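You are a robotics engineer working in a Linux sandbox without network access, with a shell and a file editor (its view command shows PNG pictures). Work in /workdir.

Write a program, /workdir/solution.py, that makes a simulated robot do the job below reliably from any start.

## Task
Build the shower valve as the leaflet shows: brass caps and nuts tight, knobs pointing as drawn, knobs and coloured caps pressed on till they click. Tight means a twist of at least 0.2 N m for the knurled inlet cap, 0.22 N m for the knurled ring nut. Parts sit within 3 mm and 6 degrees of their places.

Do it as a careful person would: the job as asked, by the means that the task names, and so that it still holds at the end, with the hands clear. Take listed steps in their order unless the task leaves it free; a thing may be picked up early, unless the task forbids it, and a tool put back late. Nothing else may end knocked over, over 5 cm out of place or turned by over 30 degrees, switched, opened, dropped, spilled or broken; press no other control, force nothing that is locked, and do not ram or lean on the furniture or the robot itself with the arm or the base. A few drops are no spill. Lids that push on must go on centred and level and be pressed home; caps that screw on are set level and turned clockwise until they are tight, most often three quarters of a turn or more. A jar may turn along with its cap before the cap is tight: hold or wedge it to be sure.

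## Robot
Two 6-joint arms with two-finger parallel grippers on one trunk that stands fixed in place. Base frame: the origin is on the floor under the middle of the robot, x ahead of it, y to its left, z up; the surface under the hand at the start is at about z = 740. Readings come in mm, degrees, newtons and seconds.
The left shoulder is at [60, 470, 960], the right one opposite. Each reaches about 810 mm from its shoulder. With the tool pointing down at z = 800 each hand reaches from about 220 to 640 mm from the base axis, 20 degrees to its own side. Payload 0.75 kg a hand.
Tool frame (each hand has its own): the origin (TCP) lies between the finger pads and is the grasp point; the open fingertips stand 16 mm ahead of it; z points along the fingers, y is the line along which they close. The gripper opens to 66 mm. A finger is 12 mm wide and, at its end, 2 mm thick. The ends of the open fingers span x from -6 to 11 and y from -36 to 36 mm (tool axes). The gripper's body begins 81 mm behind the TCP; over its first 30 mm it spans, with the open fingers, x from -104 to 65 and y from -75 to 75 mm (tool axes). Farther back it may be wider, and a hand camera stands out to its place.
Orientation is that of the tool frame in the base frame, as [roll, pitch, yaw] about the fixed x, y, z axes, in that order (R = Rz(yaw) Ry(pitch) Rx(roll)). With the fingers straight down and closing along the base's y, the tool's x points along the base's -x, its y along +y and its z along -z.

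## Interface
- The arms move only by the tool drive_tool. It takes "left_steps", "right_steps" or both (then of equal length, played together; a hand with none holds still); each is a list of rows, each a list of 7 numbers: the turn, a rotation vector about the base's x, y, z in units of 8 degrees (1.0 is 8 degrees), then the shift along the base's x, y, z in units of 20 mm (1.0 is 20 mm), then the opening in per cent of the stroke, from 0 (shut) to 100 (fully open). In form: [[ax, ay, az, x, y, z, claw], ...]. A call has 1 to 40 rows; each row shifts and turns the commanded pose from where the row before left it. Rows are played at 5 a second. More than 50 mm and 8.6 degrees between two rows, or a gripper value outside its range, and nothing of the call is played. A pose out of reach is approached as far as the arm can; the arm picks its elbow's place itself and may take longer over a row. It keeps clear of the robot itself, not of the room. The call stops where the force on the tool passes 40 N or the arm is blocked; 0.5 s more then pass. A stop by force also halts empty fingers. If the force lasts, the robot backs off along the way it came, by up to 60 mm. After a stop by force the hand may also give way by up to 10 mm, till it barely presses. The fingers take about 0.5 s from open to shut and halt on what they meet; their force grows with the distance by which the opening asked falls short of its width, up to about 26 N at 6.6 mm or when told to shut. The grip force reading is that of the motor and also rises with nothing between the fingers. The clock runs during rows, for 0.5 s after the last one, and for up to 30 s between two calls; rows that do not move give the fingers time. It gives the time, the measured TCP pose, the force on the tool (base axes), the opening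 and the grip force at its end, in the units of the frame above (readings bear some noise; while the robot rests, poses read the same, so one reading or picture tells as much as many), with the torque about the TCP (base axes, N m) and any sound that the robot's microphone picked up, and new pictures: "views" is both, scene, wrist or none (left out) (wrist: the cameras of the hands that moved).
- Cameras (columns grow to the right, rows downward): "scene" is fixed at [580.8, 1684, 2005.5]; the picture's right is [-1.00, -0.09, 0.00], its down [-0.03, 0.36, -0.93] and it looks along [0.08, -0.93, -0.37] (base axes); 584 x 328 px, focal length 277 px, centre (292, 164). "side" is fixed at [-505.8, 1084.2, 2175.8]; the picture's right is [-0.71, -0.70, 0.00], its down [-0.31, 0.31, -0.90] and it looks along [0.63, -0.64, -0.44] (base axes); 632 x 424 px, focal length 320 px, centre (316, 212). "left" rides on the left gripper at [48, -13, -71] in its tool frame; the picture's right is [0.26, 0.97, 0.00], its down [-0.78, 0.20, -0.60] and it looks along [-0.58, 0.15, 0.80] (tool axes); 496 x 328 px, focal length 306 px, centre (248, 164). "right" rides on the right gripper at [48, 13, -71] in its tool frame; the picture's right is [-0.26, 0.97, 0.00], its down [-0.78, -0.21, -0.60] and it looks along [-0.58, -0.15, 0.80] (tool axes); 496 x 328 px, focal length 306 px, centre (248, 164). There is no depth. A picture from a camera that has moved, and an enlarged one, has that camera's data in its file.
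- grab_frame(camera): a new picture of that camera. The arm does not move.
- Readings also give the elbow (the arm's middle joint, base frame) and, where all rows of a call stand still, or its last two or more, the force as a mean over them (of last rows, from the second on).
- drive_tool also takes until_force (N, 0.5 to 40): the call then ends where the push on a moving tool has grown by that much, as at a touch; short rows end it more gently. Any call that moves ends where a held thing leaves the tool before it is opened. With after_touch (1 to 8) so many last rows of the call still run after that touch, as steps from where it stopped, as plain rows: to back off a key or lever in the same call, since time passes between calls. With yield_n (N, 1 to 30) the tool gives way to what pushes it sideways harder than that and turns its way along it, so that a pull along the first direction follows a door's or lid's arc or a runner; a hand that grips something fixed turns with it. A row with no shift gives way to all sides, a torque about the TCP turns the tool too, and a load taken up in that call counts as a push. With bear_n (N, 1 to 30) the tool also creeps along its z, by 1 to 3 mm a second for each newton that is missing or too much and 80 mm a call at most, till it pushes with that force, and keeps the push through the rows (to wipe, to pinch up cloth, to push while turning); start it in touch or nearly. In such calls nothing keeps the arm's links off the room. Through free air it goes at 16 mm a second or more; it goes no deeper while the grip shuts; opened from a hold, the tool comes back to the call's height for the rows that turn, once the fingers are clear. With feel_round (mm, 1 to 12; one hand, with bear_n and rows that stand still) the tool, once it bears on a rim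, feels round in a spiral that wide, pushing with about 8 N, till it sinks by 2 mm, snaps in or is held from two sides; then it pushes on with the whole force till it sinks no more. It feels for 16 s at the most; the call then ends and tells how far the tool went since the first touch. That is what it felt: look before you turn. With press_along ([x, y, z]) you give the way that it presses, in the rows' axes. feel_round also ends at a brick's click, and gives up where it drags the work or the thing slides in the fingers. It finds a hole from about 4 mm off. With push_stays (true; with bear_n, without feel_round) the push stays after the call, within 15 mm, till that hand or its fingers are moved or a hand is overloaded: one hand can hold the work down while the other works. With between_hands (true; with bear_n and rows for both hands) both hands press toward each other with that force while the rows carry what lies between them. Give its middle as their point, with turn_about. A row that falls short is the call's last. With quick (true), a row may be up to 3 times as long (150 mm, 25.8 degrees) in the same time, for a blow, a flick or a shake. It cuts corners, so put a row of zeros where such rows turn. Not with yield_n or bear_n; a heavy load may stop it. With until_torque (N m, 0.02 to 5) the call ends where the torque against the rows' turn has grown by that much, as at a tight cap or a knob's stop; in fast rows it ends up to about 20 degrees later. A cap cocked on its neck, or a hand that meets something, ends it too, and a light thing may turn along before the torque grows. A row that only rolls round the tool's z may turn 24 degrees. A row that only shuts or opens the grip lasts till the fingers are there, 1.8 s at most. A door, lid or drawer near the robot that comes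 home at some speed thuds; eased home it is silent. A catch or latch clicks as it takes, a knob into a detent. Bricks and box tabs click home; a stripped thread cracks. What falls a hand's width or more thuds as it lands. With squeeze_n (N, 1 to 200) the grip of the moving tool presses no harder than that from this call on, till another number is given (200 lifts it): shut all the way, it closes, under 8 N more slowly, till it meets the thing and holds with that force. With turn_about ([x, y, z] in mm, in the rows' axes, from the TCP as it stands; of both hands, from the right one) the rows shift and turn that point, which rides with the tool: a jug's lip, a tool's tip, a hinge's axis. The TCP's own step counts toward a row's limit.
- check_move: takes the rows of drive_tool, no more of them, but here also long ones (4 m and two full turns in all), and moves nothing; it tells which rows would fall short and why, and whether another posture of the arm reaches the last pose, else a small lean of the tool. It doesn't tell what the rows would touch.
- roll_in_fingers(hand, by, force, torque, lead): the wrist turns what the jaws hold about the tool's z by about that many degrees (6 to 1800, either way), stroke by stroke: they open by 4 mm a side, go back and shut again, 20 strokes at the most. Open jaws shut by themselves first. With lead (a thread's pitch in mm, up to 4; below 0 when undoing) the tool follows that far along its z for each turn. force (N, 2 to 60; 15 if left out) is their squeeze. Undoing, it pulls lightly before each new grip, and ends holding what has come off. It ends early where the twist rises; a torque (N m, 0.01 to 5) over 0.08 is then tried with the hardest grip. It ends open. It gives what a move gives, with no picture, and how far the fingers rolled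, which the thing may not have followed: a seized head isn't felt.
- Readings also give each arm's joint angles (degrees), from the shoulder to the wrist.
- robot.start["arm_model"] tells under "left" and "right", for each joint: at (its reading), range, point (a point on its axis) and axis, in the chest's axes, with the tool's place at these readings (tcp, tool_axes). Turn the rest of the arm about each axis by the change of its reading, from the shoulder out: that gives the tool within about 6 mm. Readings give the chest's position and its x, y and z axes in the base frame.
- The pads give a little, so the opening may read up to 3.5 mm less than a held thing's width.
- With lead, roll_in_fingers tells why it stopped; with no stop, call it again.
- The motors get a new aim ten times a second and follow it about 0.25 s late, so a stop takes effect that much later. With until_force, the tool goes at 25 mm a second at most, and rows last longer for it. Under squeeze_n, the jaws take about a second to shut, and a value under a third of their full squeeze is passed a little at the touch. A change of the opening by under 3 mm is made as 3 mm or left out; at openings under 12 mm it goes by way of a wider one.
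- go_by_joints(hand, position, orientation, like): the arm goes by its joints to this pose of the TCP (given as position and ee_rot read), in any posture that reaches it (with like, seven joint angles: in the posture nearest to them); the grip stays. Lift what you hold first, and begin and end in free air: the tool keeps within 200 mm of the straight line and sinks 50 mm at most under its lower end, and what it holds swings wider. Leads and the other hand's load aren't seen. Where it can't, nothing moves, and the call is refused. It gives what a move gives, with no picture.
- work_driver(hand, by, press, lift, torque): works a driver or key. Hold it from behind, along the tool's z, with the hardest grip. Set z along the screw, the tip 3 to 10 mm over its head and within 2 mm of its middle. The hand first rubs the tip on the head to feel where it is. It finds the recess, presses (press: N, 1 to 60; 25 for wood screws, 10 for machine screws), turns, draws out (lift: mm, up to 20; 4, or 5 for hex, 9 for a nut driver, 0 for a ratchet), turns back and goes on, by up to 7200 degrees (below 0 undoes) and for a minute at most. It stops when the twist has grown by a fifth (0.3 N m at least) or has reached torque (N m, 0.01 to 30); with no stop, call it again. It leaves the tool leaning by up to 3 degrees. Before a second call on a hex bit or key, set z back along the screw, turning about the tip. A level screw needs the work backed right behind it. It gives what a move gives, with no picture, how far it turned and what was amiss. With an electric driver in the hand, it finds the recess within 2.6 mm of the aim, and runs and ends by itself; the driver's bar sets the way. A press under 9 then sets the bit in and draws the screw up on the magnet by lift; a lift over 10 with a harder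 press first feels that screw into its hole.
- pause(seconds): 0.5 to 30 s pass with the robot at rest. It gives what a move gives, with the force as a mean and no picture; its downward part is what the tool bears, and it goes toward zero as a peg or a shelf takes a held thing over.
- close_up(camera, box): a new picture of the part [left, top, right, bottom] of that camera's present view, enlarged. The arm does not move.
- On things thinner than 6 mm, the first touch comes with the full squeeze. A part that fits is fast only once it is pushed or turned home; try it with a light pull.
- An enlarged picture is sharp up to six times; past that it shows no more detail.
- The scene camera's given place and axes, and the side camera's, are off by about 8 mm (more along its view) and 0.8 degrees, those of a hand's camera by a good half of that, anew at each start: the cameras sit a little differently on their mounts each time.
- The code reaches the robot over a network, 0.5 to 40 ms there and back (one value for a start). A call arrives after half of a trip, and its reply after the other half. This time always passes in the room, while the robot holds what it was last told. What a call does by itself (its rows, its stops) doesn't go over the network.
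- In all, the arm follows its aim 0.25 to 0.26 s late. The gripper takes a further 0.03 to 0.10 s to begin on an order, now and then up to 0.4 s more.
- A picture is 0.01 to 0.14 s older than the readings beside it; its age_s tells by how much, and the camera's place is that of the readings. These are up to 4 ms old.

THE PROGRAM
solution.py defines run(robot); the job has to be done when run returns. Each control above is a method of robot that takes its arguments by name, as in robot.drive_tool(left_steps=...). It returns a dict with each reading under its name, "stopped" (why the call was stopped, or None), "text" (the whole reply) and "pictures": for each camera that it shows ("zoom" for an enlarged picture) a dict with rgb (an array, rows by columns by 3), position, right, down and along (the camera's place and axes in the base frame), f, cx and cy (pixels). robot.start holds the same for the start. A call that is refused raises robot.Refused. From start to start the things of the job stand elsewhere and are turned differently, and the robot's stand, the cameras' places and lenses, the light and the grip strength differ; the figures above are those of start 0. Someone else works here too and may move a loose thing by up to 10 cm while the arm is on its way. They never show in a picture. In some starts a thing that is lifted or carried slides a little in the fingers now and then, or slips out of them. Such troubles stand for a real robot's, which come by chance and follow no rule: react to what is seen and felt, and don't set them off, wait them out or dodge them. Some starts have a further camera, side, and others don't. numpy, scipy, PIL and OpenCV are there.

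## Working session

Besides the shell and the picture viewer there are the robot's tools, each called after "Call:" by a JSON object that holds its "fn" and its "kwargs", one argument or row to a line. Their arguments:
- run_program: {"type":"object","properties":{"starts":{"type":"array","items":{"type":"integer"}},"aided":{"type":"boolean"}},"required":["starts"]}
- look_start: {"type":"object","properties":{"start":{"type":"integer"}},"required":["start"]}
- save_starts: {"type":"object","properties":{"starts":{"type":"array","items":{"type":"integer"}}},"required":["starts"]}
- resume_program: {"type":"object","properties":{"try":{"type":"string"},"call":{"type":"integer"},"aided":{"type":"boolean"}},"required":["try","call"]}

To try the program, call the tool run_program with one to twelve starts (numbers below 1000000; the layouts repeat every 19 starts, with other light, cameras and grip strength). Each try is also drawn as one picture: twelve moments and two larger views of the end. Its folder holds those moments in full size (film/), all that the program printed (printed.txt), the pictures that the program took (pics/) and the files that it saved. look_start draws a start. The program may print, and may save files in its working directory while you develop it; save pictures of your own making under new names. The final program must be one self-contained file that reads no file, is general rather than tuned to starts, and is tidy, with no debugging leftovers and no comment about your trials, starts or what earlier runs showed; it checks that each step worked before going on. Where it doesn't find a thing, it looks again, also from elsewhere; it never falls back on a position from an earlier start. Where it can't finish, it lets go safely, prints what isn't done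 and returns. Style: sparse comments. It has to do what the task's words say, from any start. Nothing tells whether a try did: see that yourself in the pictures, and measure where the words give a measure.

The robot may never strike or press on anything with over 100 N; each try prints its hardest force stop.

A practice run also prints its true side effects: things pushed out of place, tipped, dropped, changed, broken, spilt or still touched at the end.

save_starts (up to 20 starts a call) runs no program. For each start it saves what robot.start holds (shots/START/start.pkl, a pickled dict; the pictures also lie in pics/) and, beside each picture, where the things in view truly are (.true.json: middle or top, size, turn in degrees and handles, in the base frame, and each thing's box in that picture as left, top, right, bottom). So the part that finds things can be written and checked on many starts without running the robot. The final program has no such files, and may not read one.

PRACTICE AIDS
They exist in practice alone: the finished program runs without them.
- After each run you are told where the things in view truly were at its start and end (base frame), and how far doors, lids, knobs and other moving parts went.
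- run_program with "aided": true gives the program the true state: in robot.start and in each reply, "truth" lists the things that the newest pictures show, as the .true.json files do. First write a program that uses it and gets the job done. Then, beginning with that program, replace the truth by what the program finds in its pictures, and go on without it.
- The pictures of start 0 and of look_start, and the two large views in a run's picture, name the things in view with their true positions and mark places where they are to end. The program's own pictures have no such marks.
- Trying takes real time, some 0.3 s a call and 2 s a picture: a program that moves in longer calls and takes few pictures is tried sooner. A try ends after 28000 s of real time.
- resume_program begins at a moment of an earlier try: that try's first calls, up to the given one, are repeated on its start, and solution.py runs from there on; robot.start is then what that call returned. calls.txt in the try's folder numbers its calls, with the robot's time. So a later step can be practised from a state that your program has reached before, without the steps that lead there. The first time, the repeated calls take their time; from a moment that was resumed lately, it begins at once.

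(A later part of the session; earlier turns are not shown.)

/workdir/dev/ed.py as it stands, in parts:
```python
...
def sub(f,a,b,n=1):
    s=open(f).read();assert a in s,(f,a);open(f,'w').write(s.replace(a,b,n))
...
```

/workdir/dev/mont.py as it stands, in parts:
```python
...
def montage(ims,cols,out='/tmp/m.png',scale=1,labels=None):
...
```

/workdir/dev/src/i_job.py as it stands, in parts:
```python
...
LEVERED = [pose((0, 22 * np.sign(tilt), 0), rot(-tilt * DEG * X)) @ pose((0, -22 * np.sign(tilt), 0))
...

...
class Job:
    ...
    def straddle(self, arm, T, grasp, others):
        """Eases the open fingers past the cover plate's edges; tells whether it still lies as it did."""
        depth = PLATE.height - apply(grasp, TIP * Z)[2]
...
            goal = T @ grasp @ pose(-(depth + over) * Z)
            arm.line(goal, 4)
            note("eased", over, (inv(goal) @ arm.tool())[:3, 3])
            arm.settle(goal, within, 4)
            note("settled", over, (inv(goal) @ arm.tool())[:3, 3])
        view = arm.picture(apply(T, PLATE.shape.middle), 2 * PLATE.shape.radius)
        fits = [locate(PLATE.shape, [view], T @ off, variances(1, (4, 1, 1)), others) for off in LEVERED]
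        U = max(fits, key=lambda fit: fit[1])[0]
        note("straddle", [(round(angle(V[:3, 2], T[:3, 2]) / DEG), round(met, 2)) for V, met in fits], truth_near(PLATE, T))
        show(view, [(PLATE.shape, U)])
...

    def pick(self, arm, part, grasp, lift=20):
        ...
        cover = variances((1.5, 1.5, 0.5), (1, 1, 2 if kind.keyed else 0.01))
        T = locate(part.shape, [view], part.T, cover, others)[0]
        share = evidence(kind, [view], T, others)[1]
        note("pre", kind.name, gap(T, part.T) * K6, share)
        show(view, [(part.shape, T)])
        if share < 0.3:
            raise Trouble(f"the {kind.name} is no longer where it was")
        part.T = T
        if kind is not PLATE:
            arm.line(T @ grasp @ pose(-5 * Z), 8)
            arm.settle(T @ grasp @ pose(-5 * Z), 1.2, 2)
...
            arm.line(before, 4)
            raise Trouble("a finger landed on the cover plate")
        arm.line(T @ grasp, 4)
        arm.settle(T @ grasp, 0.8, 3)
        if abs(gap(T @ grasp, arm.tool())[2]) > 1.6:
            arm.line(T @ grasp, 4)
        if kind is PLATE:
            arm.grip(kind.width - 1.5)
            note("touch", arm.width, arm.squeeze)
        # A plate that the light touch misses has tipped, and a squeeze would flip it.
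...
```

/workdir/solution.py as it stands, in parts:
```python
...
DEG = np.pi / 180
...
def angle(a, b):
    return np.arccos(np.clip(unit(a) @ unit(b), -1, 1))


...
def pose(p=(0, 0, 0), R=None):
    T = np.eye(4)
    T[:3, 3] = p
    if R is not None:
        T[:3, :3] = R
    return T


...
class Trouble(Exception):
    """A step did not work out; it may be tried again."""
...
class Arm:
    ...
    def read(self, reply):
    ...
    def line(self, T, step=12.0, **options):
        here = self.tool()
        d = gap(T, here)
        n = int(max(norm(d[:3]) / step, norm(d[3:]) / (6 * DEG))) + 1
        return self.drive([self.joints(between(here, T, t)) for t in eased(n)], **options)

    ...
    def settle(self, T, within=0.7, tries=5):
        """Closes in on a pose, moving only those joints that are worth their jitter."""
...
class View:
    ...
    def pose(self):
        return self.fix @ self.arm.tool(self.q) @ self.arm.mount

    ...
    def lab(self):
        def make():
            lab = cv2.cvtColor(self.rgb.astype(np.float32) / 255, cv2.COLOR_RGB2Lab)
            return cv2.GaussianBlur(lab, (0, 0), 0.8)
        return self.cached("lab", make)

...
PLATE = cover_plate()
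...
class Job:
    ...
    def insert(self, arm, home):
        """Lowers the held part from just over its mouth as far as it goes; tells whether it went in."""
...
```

```bash
cd /workdir/dev; export OPENBLAS_NUM_THREADS=1; python - <<'E'
exec(open('/workdir/dev/ed.py').read())
sub('i_job.py','(2, 0.7), (-3, 1.0))','(2, 0.7), (-3.5, 1.0))')
sub('i_job.py','for tilt in (0, 12, -12, 24, -24)]','for tilt in (0, 8, -8, 16, -16, 27, -27)]')
sub('i_job.py','return angle(U[:3, 2], T[:3, 2]) < 5 * DEG','return angle(U[:3, 2], T[:3, 2]) < 4.5 * DEG')
sub('i_job.py','''        if kind is PLATE and not self.straddle(arm, T, grasp, others):
            arm.line(before, 4)
            raise Trouble("a finger landed on the cover plate")
        arm.line(T @ grasp @ pose(-5 * Z), 8)
        arm.settle(T @ grasp @ pose(-5 * Z), 1.2, 2)
''','''        if kind is not PLATE:
            arm.line(T @ grasp @ pose(-5 * Z), 8)
            arm.settle(T @ grasp @ pose(-5 * Z), 1.2, 2)
        elif not self.straddle(arm, T, grasp, others):
            arm.line(before, 4)
            raise Trouble("a finger landed on the cover plate")
''')
E
cd /workdir/dev; python build.py; cp ../solution.py /tmp/tidy_071.py; rm -rf /tmp/src_071; cp -r src /tmp/src_071; diff /tmp/tidy_066.py ../solution.py; python -c "
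import importlib.util,sys
s=importlib.util.spec_from_file_location('s','/workdir/solution.py');m=importlib.util.module_from_spec(s);s.loader.exec_module(m);print('ok',len(m.STEPS))"; rm -rf ../__pycache__
```

```text
2278 lines; unused [] undefined set() long 0
1807a1808,1810
> # A finger that comes down on its overhanging edge levers it up over the ends of the board's ribs.
> LEVERED = [pose((0, 22 * np.sign(tilt), 0), rot(-tilt * DEG * X)) @ pose((0, -22 * np.sign(tilt), 0))
>            for tilt in (0, 8, -8, 16, -16, 27, -27)]
1850a1854,1865
>     def straddle(self, arm, T, grasp, others):
>         """Eases the open fingers past the cover plate's edges; tells whether it still lies as it did."""
>         depth = PLATE.height - apply(grasp, TIP * Z)[2]
>         for over, within in ((6, 1.2), (2, 0.7), (-3.5, 1.0)):
>             goal = T @ grasp @ pose(-(depth + over) * Z)
>             arm.line(goal, 4)
>             arm.settle(goal, within, 4)
>         view = arm.picture(apply(T, PLATE.shape.middle), 2 * PLATE.shape.radius)
>         fits = [locate(PLATE.shape, [view], T @ off, variances(1, (4, 1, 1)), others) for off in LEVERED]
>         U = max(fits, key=lambda fit: fit[1])[0]
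>         return angle(U[:3, 2], T[:3, 2]) < 4.5 * DEG
> 
1864,1865c1879,1884
<         arm.line(T @ grasp @ pose(-5 * Z), 8)
<         arm.settle(T @ grasp @ pose(-5 * Z), 1.2, 2)
---
>         if kind is not PLATE:
>             arm.line(T @ grasp @ pose(-5 * Z), 8)
>             arm.settle(T @ grasp @ pose(-5 * Z), 1.2, 2)
>         elif not self.straddle(arm, T, grasp, others):
>             arm.line(before, 4)
>             raise Trouble("a finger landed on the cover plate")
1873c1892
<         tipped = kind is PLATE and arm.width < kind.width - 1 and arm.squeeze < 1
---
>         tipped = kind is PLATE and arm.width < kind.width - 1 and arm.squeeze < 2.5
ok 16
```

Call:
{"fn": "run_program", "kwargs": {
  "starts": [214,215,216,217,218,219,220,221]
}}

```text
start 214: the program ran to its end; ended at 1560 s after 1137 calls; force stops 0; side effects: none; picture: runs/071_start214/film.png
truly, at the start (base frame, mm): shower valve body middle [413.0, -16.0, 770.0], turned -27.0 degrees; check valve insert middle [273.0, 390.0, 747.0], turned -89.0 degrees; chrome sleeve middle [450.0, -198.0, 768.0], turned -56.0 degrees; check valve insert middle [342.0, 228.0, 760.0], turned -147.0 degrees; chrome sleeve middle [397.0, -306.0, 770.0], turned -176.0 degrees; thermostat cartridge middle [554.0, 380.0, 780.0], turned -88.0 degrees; flow cartridge middle [561.0, 273.0, 780.0], turned 1.0 degrees; stop ring middle [533.0, 152.0, 753.0], turned 127.0 degrees; cover plate middle [507.0, -330.0, 760.0], turned -85.0 degrees; knurled inlet cap middle [383.0, 154.0, 760.0], turned -50.0 degrees; knurled inlet cap middle [273.0, 267.0, 754.0], turned -178.0 degrees; knurled ring nut middle [445.0, 354.0, 756.0], turned -88.0 degrees; knurled ring nut middle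 [316.0, 179.0, 756.0], turned -85.0 degrees; temperature knob middle [331.0, -265.0, 764.0], turned -85.0 degrees; lever knob middle [329.0, -346.0, 764.0], turned -85.0 degrees; index cap middle [335.0, -470.0, 755.0], turned -20.0 degrees
truly, at the end (base frame, mm): shower valve body middle [359.0, -112.0, 770.0], turned 25.0 degrees; chrome sleeve middle [395.0, -100.0, 797.0], turned -52.0 degrees; check valve insert middle [269.0, -159.0, 778.0], turned -150.0 degrees; chrome sleeve middle [326.0, -132.0, 797.0], turned -131.0 degrees; thermostat cartridge middle [327.0, -132.0, 807.0], turned 26.0 degrees; flow cartridge middle [396.0, -99.0, 807.0], turned 23.0 degrees; stop ring middle [327.0, -131.0, 823.0], turned 110.0 degrees; cover plate middle [360.0, -116.0, 792.0], turned 25.0 degrees; knurled inlet cap middle [269.0, -159.0, 782.0], turned -99.0 degrees; knurled inlet cap middle [454.0, -72.0, 782.0], turned 21.0 degrees; temperature knob middle [328.0, -134.0, 837.0], turned 25.0 degrees; lever knob middle [401.0, -109.0, 837.0], turned 26.0 degrees; index cap middle [327.0, -132.0, 853.0], turned 32.0 degrees; index cap middle [396.0, -99.0, 853.0], turned 31.0 degrees; valve trim board middle [418.0, -338.0, 748.0], turned -85.0 degrees; valve parts board middle [430.0, 275.0, 744.0], turned -90.0 degrees
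Trying again: the check valve does not sit right
Trying again: the sleeve is no longer where it was
The shower valve is built.

start 215: the program ran to its end; ended at 1666 s after 1241 calls; force stops 3, the hardest at 42 N; side effects: none; picture: runs/071_start215/film.png
truly, at the start (base frame, mm): shower valve body middle [493.0, 65.0, 770.0], turned -119.0 degrees; check valve insert middle [349.0, 367.0, 760.0], turned 77.0 degrees; chrome sleeve middle [465.0, -122.0, 770.0], turned -162.0 degrees; chrome sleeve middle [431.0, -245.0, 770.0], turned -89.0 degrees; thermostat cartridge middle [554.0, 375.0, 780.0], turned 93.0 degrees; flow cartridge middle [468.0, 201.0, 755.0], turned -18.0 degrees; stop ring middle [449.0, 383.0, 753.0], turned -145.0 degrees; cover plate middle [521.0, -244.0, 760.0], turned -89.0 degrees; knurled inlet cap middle [398.0, 321.0, 760.0], turned -112.0 degrees; knurled inlet cap middle [574.0, 511.0, 758.0], turned -25.0 degrees; knurled ring nut middle [384.0, 498.0, 756.0], turned 137.0 degrees; knurled ring nut middle [561.0, 258.0, 753.0], turned -173.0 degrees; temperature knob middle [546.0, -125.0, 764.0], turned -12.0 degrees; lever knob middle [343.0, -246.0, 764.0], turned -89.0 degrees; index cap middle [291.0, -366.0, 747.0], turned 161.0 degrees; index cap middle [439.0, -345.0, 755.0], turned 72.0 degrees
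truly, at the end (base frame, mm): shower valve body middle [394.0, -41.0, 770.0], turned -171.0 degrees; chrome sleeve middle [355.0, -43.0, 797.0], turned -141.0 degrees; chrome sleeve middle [431.0, -32.0, 797.0], turned -58.0 degrees; thermostat cartridge middle [431.0, -31.0, 807.0], turned -171.0 degrees; flow cartridge middle [355.0, -43.0, 807.0], turned -173.0 degrees; stop ring middle [431.0, -31.0, 823.0], turned 159.0 degrees; cover plate middle [393.0, -38.0, 792.0], turned -171.0 degrees; knurled inlet cap middle [494.0, -21.0, 782.0], turned 143.0 degrees; knurled inlet cap middle [293.0, -53.0, 782.0], turned 180.0 degrees; knurled ring nut middle [431.0, -31.0, 800.0], turned 43.0 degrees; knurled ring nut middle [356.0, -43.0, 800.0], turned 110.0 degrees; temperature knob middle [431.0, -29.0, 837.0], turned -172.0 degrees; lever knob middle [354.0, -32.0, 837.0], turned -172.0 degrees; index cap middle [431.0, -31.0, 853.0], turned 53.0 degrees; index cap middle [355.0, -43.0, 853.0], turned 110.0 degrees; valve parts board middle [430.0, 383.0, 744.0], turned -88.0 degrees
The shower valve is built.

start 216: the program ran to its end; ended at 1675 s after 1253 calls; force stops 0; side effects: none; picture: runs/071_start216/film.png
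truly, at the start (base frame, mm): shower valve body middle [437.0, -52.0, 770.0], turned -36.0 degrees; check valve insert middle [392.0, 267.0, 760.0], turned -4.0 degrees; chrome sleeve middle [434.0, -464.0, 770.0], turned 6.0 degrees; chrome sleeve middle [416.0, -319.0, 770.0], turned 50.0 degrees; thermostat cartridge middle [470.0, 385.0, 780.0], turned 137.0 degrees; flow cartridge middle [415.0, 155.0, 780.0], turned 77.0 degrees; stop ring middle [554.0, 305.0, 753.0], turned -32.0 degrees; cover plate middle [517.0, -364.0, 760.0], turned -90.0 degrees; knurled inlet cap middle [484.0, 268.0, 760.0], turned 12.0 degrees; knurled ring nut middle [335.0, 352.0, 756.0], turned 44.0 degrees; temperature knob middle [295.0, -258.0, 764.0], turned -169.0 degrees; lever knob middle [338.0, -364.0, 764.0], turned -90.0 degrees; index cap middle [375.0, -419.0, 755.0], turned 83.0 degrees; index cap middle [399.0, -259.0, 755.0], turned 139.0 degrees; valve parts board middle [430.0, 275.0, 744.0], turned -90.0 degrees; green plug middle [624.0, 307.0, 754.0], turned -90.0 degrees
truly, at the end (base frame, mm): shower valve body middle [312.0, -93.0, 770.0], turned 74.0 degrees; chrome sleeve middle [305.0, -131.0, 797.0], turned 74.0 degrees; chrome sleeve middle [326.0, -58.0, 797.0], turned 79.0 degrees; thermostat cartridge middle [306.0, -131.0, 807.0], turned 74.0 degrees; flow cartridge middle [327.0, -58.0, 807.0], turned 74.0 degrees; cover plate middle [315.0, -95.0, 792.0], turned 74.0 degrees; knurled inlet cap middle [344.0, 4.0, 782.0], turned 7.0 degrees; knurled inlet cap middle [288.0, -192.0, 782.0], turned 6.0 degrees; temperature knob middle [308.0, -132.0, 837.0], turned 74.0 degrees; lever knob middle [337.0, -61.0, 837.0], turned 75.0 degrees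; index cap middle [306.0, -131.0, 853.0], turned 136.0 degrees; index cap middle [327.0, -58.0, 853.0], turned 159.0 degrees; valve trim board middle [427.0, -364.0, 748.0], turned -90.0 degrees; valve parts board middle [430.0, 275.0, 744.0], turned -90.0 degrees; red plug middle [624.0, -451.0, 754.0], turned -90.0 degrees; red plug middle [624.0, -493.0, 754.0], turned -90.0 degrees
The shower valve is built.

start 217: the program ran to its end; ended at 1819 s after 1447 calls; force stops 1, the hardest at 40 N; side effects: none; picture: runs/071_start217/film.png
truly, at the start (base frame, mm): shower valve body middle [493.0, 55.0, 770.0], turned 169.0 degrees; check valve insert middle [558.0, 175.0, 747.0], turned 1.0 degrees; chrome sleeve middle [472.0, -179.0, 770.0], turned 21.0 degrees; check valve insert middle [457.0, 313.0, 760.0], turned 97.0 degrees; chrome sleeve middle [472.0, -292.0, 770.0], turned -111.0 degrees; thermostat cartridge middle [473.0, 397.0, 780.0], turned 22.0 degrees; flow cartridge middle [537.0, 513.0, 758.0], turned -5.0 degrees; stop ring middle [614.0, 328.0, 753.0], turned -174.0 degrees; cover plate middle [562.0, -244.0, 760.0], turned -90.0 degrees; knurled inlet cap middle [635.0, 226.0, 754.0], turned 88.0 degrees; knurled inlet cap middle [407.0, 297.0, 760.0], turned 152.0 degrees; knurled ring nut middle [462.0, 202.0, 756.0], turned 177.0 degrees; knurled ring nut middle [533.0, 305.0, 756.0], turned -99.0 degrees; temperature knob middle [533.0, -366.0, 764.0], turned -42.0 degrees; lever knob middle [378.0, -248.0, 764.0], turned -179.0 degrees; index cap middle [414.0, -357.0, 755.0], turned -117.0 degrees
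truly, at the end (base frame, mm): shower valve body middle [425.0, -43.0, 770.0], turned -177.0 degrees; chrome sleeve middle [386.0, -41.0, 797.0], turned 40.0 degrees; chrome sleeve middle [462.0, -37.0, 797.0], turned -91.0 degrees; thermostat cartridge middle [462.0, -37.0, 807.0], turned -179.0 degrees; flow cartridge middle [386.0, -41.0, 807.0], turned -177.0 degrees; cover plate middle [424.0, -38.0, 792.0], turned -176.0 degrees; knurled inlet cap middle [323.0, -45.0, 782.0], turned 9.0 degrees; knurled inlet cap middle [526.0, -33.0, 782.0], turned 55.0 degrees; knurled ring nut middle [387.0, -41.0, 800.0], turned 139.0 degrees; knurled ring nut middle [462.0, -37.0, 800.0], turned 178.0 degrees; temperature knob middle [462.0, -34.0, 837.0], turned 180.0 degrees; lever knob middle [386.0, -30.0, 837.0], turned -176.0 degrees; index cap middle [462.0, -37.0, 853.0], turned -180.0 degrees; index cap middle [386.0, -41.0, 853.0], turned -80.0 degrees; valve parts board middle [480.0, 326.0, 744.0], turned -90.0 degrees; valve trim board middle [466.0, -243.0, 748.0], turned -90.0 degrees
Trying again: the check valve is no longer where it was
Trying again: the inlet cap is not between the fingers
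Trying again: a part slipped out of the fingers
The shower valve is built.

start 218: the program ran to its end; ended at 1415 s after 1041 calls; force stops 0; side effects: none; picture: runs/071_start218/film.png
truly, at the start (base frame, mm): shower valve body middle [397.0, 93.0, 770.0], turned -57.0 degrees; check valve insert middle [355.0, 399.0, 760.0], turned 147.0 degrees; chrome sleeve middle [393.0, -156.0, 770.0], turned -160.0 degrees; check valve insert middle [492.0, 402.0, 760.0], turned 56.0 degrees; chrome sleeve middle [390.0, -252.0, 770.0], turned -65.0 degrees; thermostat cartridge middle [408.0, 552.0, 780.0], turned 63.0 degrees; flow cartridge middle [402.0, 422.0, 780.0], turned 28.0 degrees; stop ring middle [473.0, 540.0, 753.0], turned -69.0 degrees; cover plate middle [470.0, -185.0, 760.0], turned -90.0 degrees; knurled inlet cap middle [471.0, 455.0, 760.0], turned 150.0 degrees; knurled inlet cap middle [359.0, 327.0, 760.0], turned -135.0 degrees; knurled ring nut middle [295.0, 539.0, 756.0], turned -141.0 degrees; knurled ring nut middle [289.0, 472.0, 756.0], turned -92.0 degrees; temperature knob middle [300.0, -105.0, 764.0], turned -90.0 degrees; lever knob middle [268.0, -184.0, 764.0], turned -45.0 degrees; index cap middle [368.0, -84.0, 755.0], turned -138.0 degrees
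truly, at the end (base frame, mm): shower valve body middle [339.0, 3.0, 770.0], turned 7.0 degrees; chrome sleeve middle [378.0, 2.0, 797.0], turned -144.0 degrees; chrome sleeve middle [303.0, -7.0, 797.0], turned -41.0 degrees; thermostat cartridge middle [303.0, -6.0, 807.0], turned 6.0 degrees; flow cartridge middle [378.0, 3.0, 807.0], turned 7.0 degrees; stop ring middle [303.0, -6.0, 823.0], turned -71.0 degrees; cover plate middle [341.0, -3.0, 792.0], turned 7.0 degrees; knurled inlet cap middle [239.0, -14.0, 782.0], turned 166.0 degrees; knurled inlet cap middle [441.0, 11.0, 782.0], turned -138.0 degrees; knurled ring nut middle [302.0, -7.0, 800.0], turned -150.0 degrees; knurled ring nut middle [378.0, 3.0, 800.0], turned -91.0 degrees; temperature knob middle [303.0, -9.0, 837.0], turned 8.0 degrees; lever knob middle [379.0, -7.0, 837.0], turned 8.0 degrees; index cap middle [303.0, -6.0, 853.0], turned 174.0 degrees; index cap middle [378.0, 3.0, 853.0], turned 145.0 degrees; valve parts board middle [370.0, 442.0, 744.0], turned -92.0 degrees
Trying again: the sleeve is no longer where it was
The shower valve is built.

start 219: the program ran to its end; ended at 1645 s after 1254 calls; force stops 0; side effects: none; picture: runs/071_start219/film.png
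truly, at the start (base frame, mm): shower valve body middle [422.0, 48.0, 770.0], turned -168.0 degrees; chrome sleeve middle [288.0, -192.0, 770.0], turned 106.0 degrees; chrome sleeve middle [365.0, -247.0, 770.0], turned -79.0 degrees; thermostat cartridge middle [506.0, 375.0, 780.0], turned -48.0 degrees; flow cartridge middle [487.0, 511.0, 754.0], turned 55.0 degrees; stop ring middle [402.0, 390.0, 753.0], turned 87.0 degrees; cover plate middle [470.0, -285.0, 760.0], turned -90.0 degrees; knurled ring nut middle [359.0, 285.0, 756.0], turned 98.0 degrees; knurled ring nut middle [376.0, 213.0, 756.0], turned -59.0 degrees; temperature knob middle [352.0, -424.0, 761.0], turned -22.0 degrees; lever knob middle [291.0, -285.0, 764.0], turned -90.0 degrees; index cap middle [465.0, -153.0, 747.0], turned -172.0 degrees; valve parts board middle [380.0, 325.0, 744.0], turned -90.0 degrees; valve trim board middle [380.0, -285.0, 748.0], turned -90.0 degrees; blue plug middle [572.0, 441.0, 754.0], turned -90.0 degrees; green plug middle [574.0, 399.0, 754.0], turned -90.0 degrees
truly, at the end (base frame, mm): shower valve body middle [325.0, -75.0, 770.0], turned -163.0 degrees; chrome sleeve middle [359.0, -61.0, 797.0], turned 104.0 degrees; chrome sleeve middle [287.0, -83.0, 797.0], turned -46.0 degrees; thermostat cartridge middle [360.0, -59.0, 807.0], turned -163.0 degrees; flow cartridge middle [288.0, -82.0, 807.0], turned -163.0 degrees; cover plate middle [323.0, -73.0, 792.0], turned -163.0 degrees; knurled inlet cap middle [226.0, -101.0, 782.0], turned 10.0 degrees; knurled inlet cap middle [422.0, -41.0, 782.0], turned 136.0 degrees; knurled ring nut middle [288.0, -82.0, 800.0], turned 44.0 degrees; knurled ring nut middle [360.0, -60.0, 800.0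], turned -107.0 degrees; temperature knob middle [359.0, -57.0, 837.0], turned -163.0 degrees; lever knob middle [284.0, -71.0, 837.0], turned -162.0 degrees; index cap middle [360.0, -59.0, 853.0], turned -35.0 degrees; index cap middle [288.0, -82.0, 853.0], turned -94.0 degrees; valve parts board middle [380.0, 325.0, 744.0], turned -90.0 degrees; valve trim board middle [380.0, -286.0, 748.0], turned -90.0 degrees
Trying again: the ring nut does not sit right
Trying again: the cover plate does not sit right
Trying again: the cover plate does not sit right
The shower valve is built.

start 220: the program ran to its end; ended at 1821 s after 1288 calls; force stops 1, the hardest at 41 N; side effects: none; picture: runs/071_start220/film.png
truly, at the start (base frame, mm): shower valve body middle [536.0, -55.0, 770.0], turned 84.0 degrees; check valve insert middle [553.0, 195.0, 760.0], turned 163.0 degrees; chrome sleeve middle [520.0, -522.0, 768.0], turned -169.0 degrees; check valve insert middle [348.0, 211.0, 760.0], turned 42.0 degrees; chrome sleeve middle [558.0, -264.0, 770.0], turned 115.0 degrees; thermostat cartridge middle [464.0, 397.0, 757.0], turned -1.0 degrees; flow cartridge middle [593.0, 329.0, 780.0], turned -29.0 degrees; stop ring middle [392.0, 209.0, 753.0], turned -147.0 degrees; cover plate middle [570.0, -385.0, 760.0], turned -90.0 degrees; knurled inlet cap middle [382.0, 74.0, 754.0], turned 179.0 degrees; knurled inlet cap middle [384.0, 144.0, 760.0], turned -140.0 degrees; knurled ring nut middle [518.0, 295.0, 756.0], turned -131.0 degrees; knurled ring nut middle [503.0, 137.0, 756.0], turned 102.0 degrees; temperature knob middle [412.0, -293.0, 764.0], turned -68.0 degrees; lever knob middle [391.0, -385.0, 764.0],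 turned -90.0 degrees; index cap middle [462.0, -389.0, 755.0], turned 109.0 degrees
truly, at the end (base frame, mm): shower valve body middle [370.0, -43.0, 770.0], turned 89.0 degrees; chrome sleeve middle [374.0, -6.0, 797.0], turned -92.0 degrees; chrome sleeve middle [373.0, -82.0, 797.0], turned 144.0 degrees; thermostat cartridge middle [373.0, -81.0, 807.0], turned 89.0 degrees; flow cartridge middle [375.0, -5.0, 807.0], turned 89.0 degrees; cover plate middle [373.0, -45.0, 792.0], turned 89.0 degrees; knurled inlet cap middle [375.0, 59.0, 782.0], turned -72.0 degrees; knurled inlet cap middle [373.0, -145.0, 782.0], turned -58.0 degrees; knurled ring nut middle [374.0, -5.0, 800.0], turned 70.0 degrees; temperature knob middle [376.0, -81.0, 837.0], turned 89.0 degrees; lever knob middle [386.0, -5.0, 837.0], turned 89.0 degrees; index cap middle [373.0, -81.0, 853.0], turned 152.0 degrees; index cap middle [375.0, -5.0, 853.0], turned 166.0 degrees; valve trim board middle [480.0, -385.0, 748.0], turned -90.0 degrees; valve parts board middle [480.0, 225.0, 744.0], turned -90.0 degrees; yellow plug middle [674.0, -459.0, 754.0], turned -90.0 degrees
Trying again: the inlet cap is no longer where it was
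Trying again: the inlet cap is not between the fingers
Trying again: the cover plate does not sit right
The shower valve is built.

start 221: the program ran to its end; ended at 1857 s after 1557 calls; force stops 0; side effects: none; picture: runs/071_start221/film.png
truly, at the start (base frame, mm): shower valve body middle [371.0, -149.0, 770.0], turned -179.0 degrees; check valve insert middle [473.0, 146.0, 760.0], turned 99.0 degrees; chrome sleeve middle [267.0, -311.0, 770.0], turned -82.0 degrees; check valve insert middle [375.0, 213.0, 760.0], turned 78.0 degrees; chrome sleeve middle [267.0, -504.0, 770.0], turned -49.0 degrees; thermostat cartridge middle [500.0, 310.0, 780.0], turned 53.0 degrees; flow cartridge middle [247.0, 135.0, 780.0], turned -70.0 degrees; stop ring middle [470.0, 226.0, 753.0], turned -80.0 degrees; cover plate middle [463.0, -398.0, 760.0], turned -85.0 degrees; knurled inlet cap middle [324.0, 349.0, 760.0], turned 52.0 degrees; knurled inlet cap middle [510.0, 256.0, 760.0], turned 180.0 degrees; knurled ring nut middle [392.0, 317.0, 756.0], turned 78.0 degrees; knurled ring nut middle [322.0, 132.0, 756.0], turned 99.0 degrees; temperature knob middle [293.0, -387.0, 764.0], turned -6.0 degrees; lever knob middle [398.0, -484.0, 764.0], turned 13.0 degrees; index cap middle [369.0, -297.0, 755.0], turned -40.0 degrees
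truly, at the end (base frame, mm): shower valve body middle [326.0, -111.0, 770.0], turned 175.0 degrees; chrome sleeve middle [287.0, -104.0, 797.0], turned -67.0 degrees; chrome sleeve middle [363.0, -111.0, 797.0], turned 0.0 degrees; thermostat cartridge middle [363.0, -110.0, 807.0], turned 174.0 degrees; flow cartridge middle [288.0, -104.0, 807.0], turned 174.0 degrees; cover plate middle [325.0, -108.0, 792.0], turned 175.0 degrees; knurled inlet cap middle [224.0, -97.0, 782.0], turned -3.0 degrees; knurled inlet cap middle [428.0, -116.0, 782.0], turned 138.0 degrees; temperature knob middle [364.0, -108.0, 837.0], turned 174.0 degrees; lever knob middle [289.0, -93.0, 837.0], turned 173.0 degrees; index cap middle [363.0, -110.0, 853.0], turned -30.0 degrees; index cap middle [288.0, -103.0, 853.0], turned -40.0 degrees; valve trim board middle [373.0, -405.0, 748.0], turned -85.0 degrees; yellow plug middle [574.0, -459.0, 754.0], turned -90.0 degrees; red plug middle [574.0, -501.0, 754.0], turned -90.0 degrees; yellow plug middle [574.0, -417.0, 754.0], turned -90.0 degrees
Trying again: the check valve does not sit right
Trying again: the check valve is not home
Trying again: a part slipped out of the fingers
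The shower valve is built.
```

```bash
cd /workdir/dev; cmp ../solution.py /tmp/tidy_071.py && echo same; cat last.py; python - <<'E'
import glob,cv2,os,sys
sys.path.insert(0,'/workdir/dev')
from mont import montage
ims=[];lab=[]
for s in range(214,222):
    fs=sorted((int(os.path.basename(f).split('_')[0]),f) for f in glob.glob(f'/workdir/runs/071_start{s}/pics/*zoom.png'))
    for c,f in fs[-2:]:
        ims.append(cv2.imread(f)[...,::-1]);lab.append(f'{s}')
montage(ims,4,scale=0.66,labels=lab)
E
```

```text
same
# last.py RUN i j cols scale : the program's pictures number i..j (python slice, counted in order)
import sys,glob,cv2,os
sys.path.insert(0,'/workdir/dev')
from mont import montage
run=sorted(glob.glob(f'/workdir/runs/{sys.argv[1]}*'))[0]
fs=[f for c,f in sorted((int(os.path.basename(f).split('_')[0]),f) for f in glob.glob(run+'/pics/*.png'))]
print(len(fs));fs=fs[int(sys.argv[2]):int(sys.argv[3])]
montage([cv2.imread(f)[...,::-1] for f in fs],int(sys.argv[4]),scale=float(sys.argv[5]),labels=[os.path.basename(f)[:-4] for f in fs])
```

View /tmp/m.png

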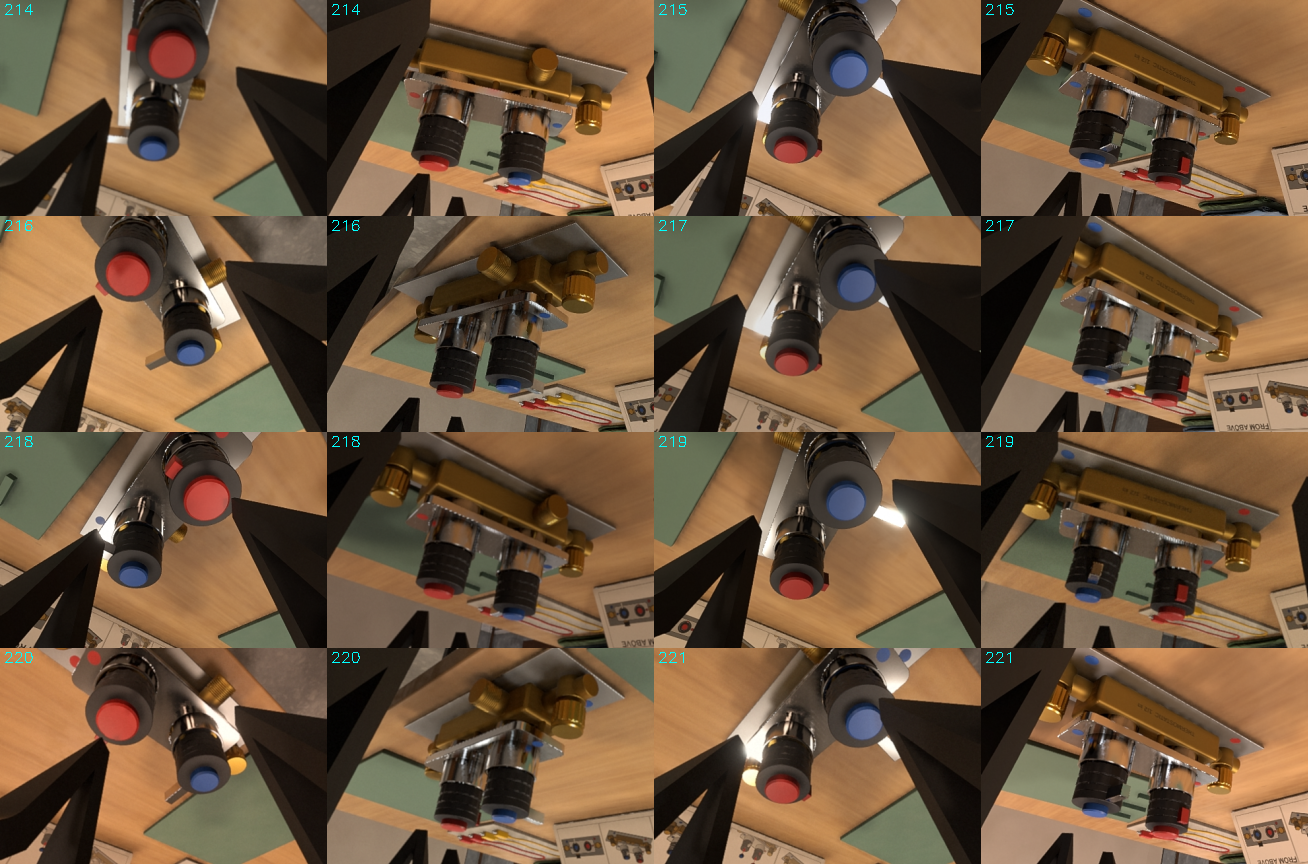

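```bash
cd /workdir/dev; python last.py 071_start221 36 116 10 0.31
```

```text
221
```

View /tmp/m.png

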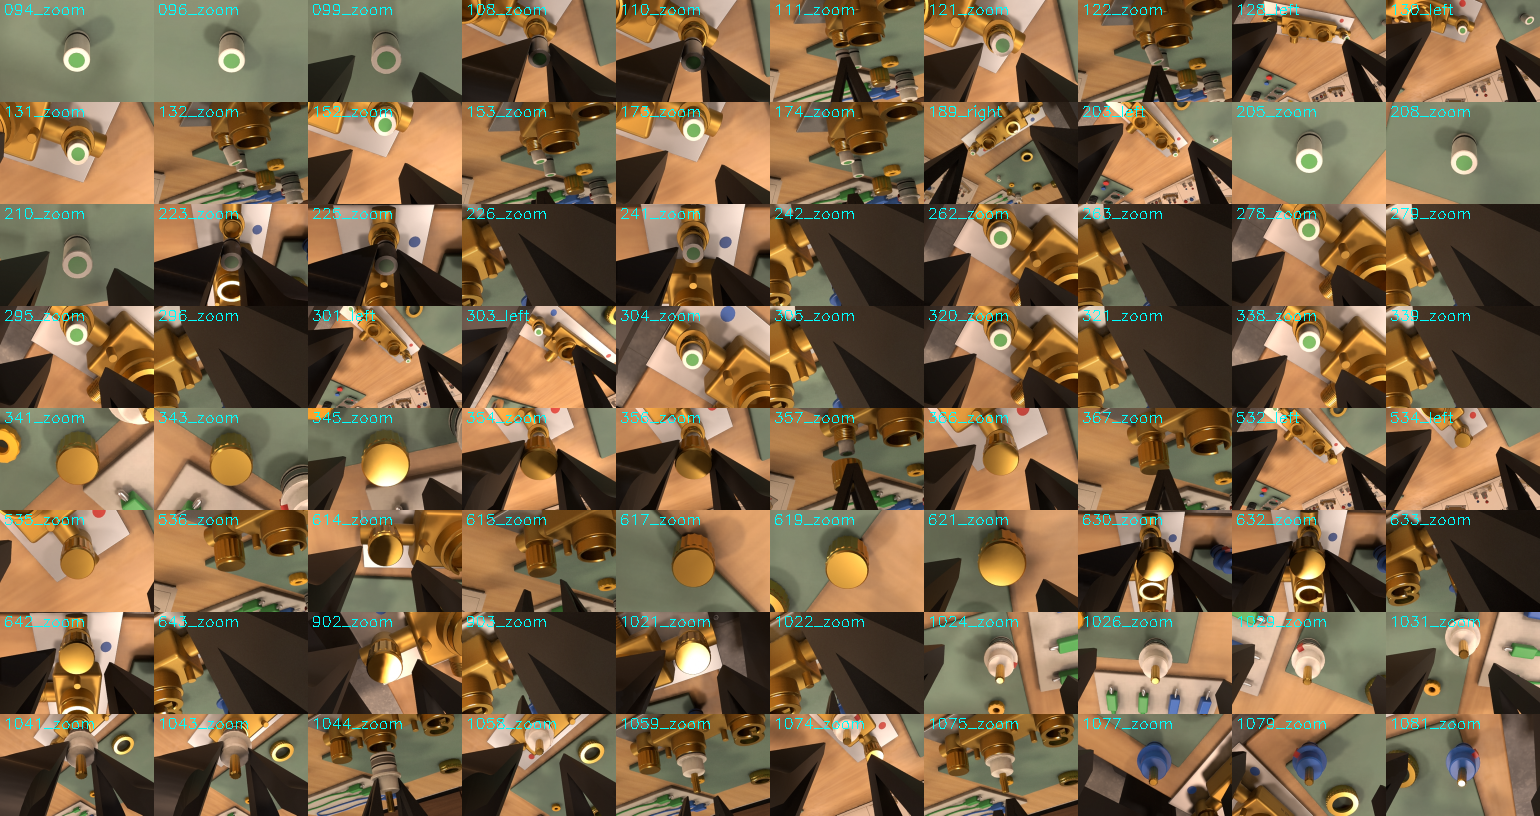

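```bash
cd /workdir/dev; python last.py 071_start219 -82 -40 7 0.44; cp /tmp/m.png /tmp/m1.png; python last.py 071_start220 -64 -43 7 0.44
```

```text
239
234
```

View /tmp/m1.png

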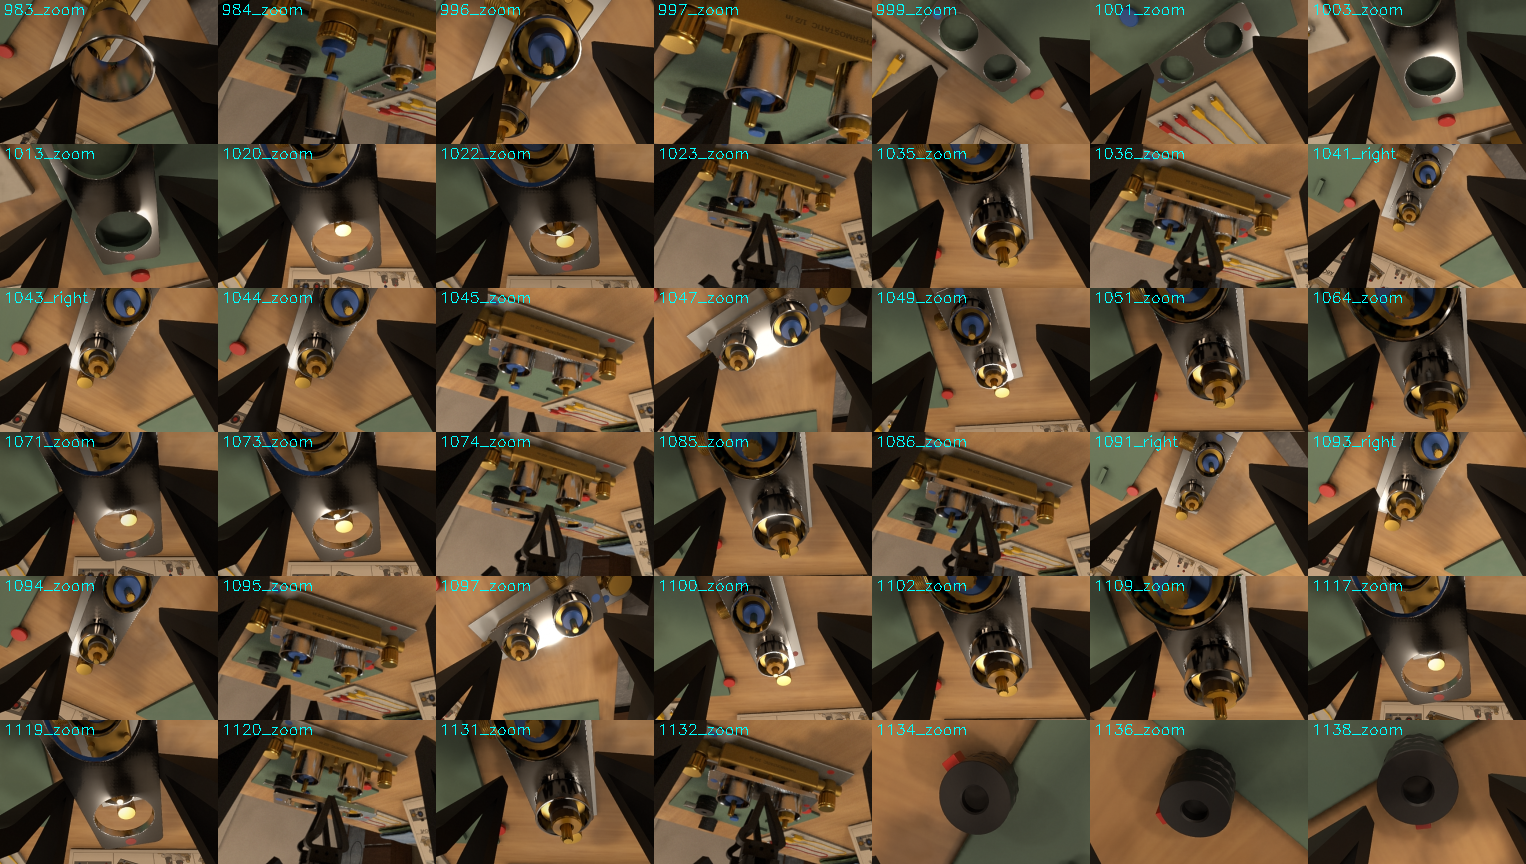

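View /tmp/m.png

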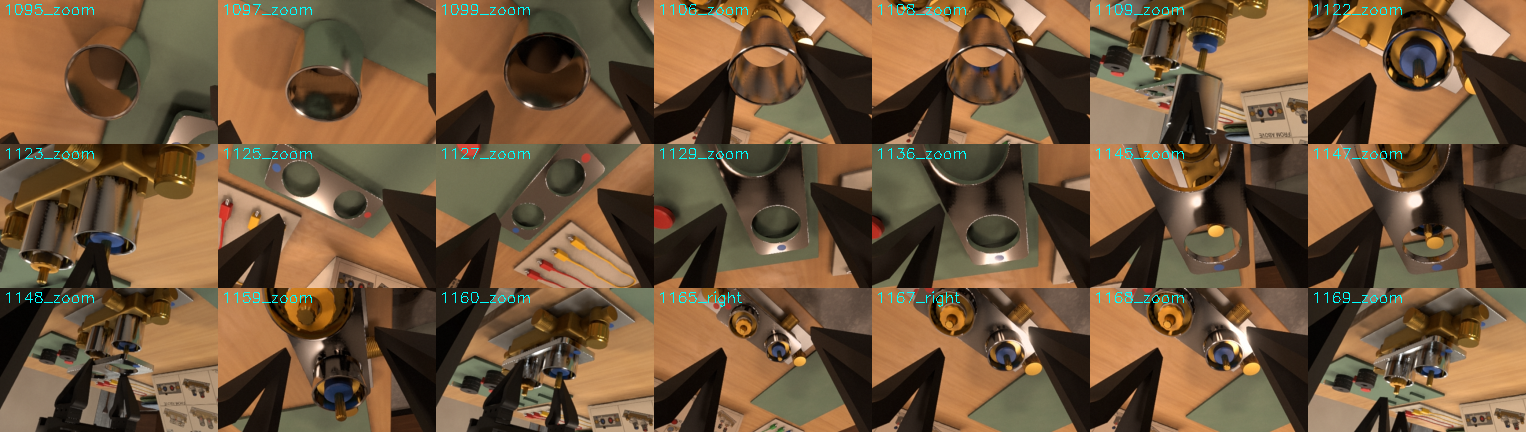

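```bash
cd /workdir/dev; python last.py 071_start217 75 131 8 0.38; cp /tmp/m.png /tmp/m1.png; python last.py 071_start220 62 126 8 0.38
```

```text
235
234
```

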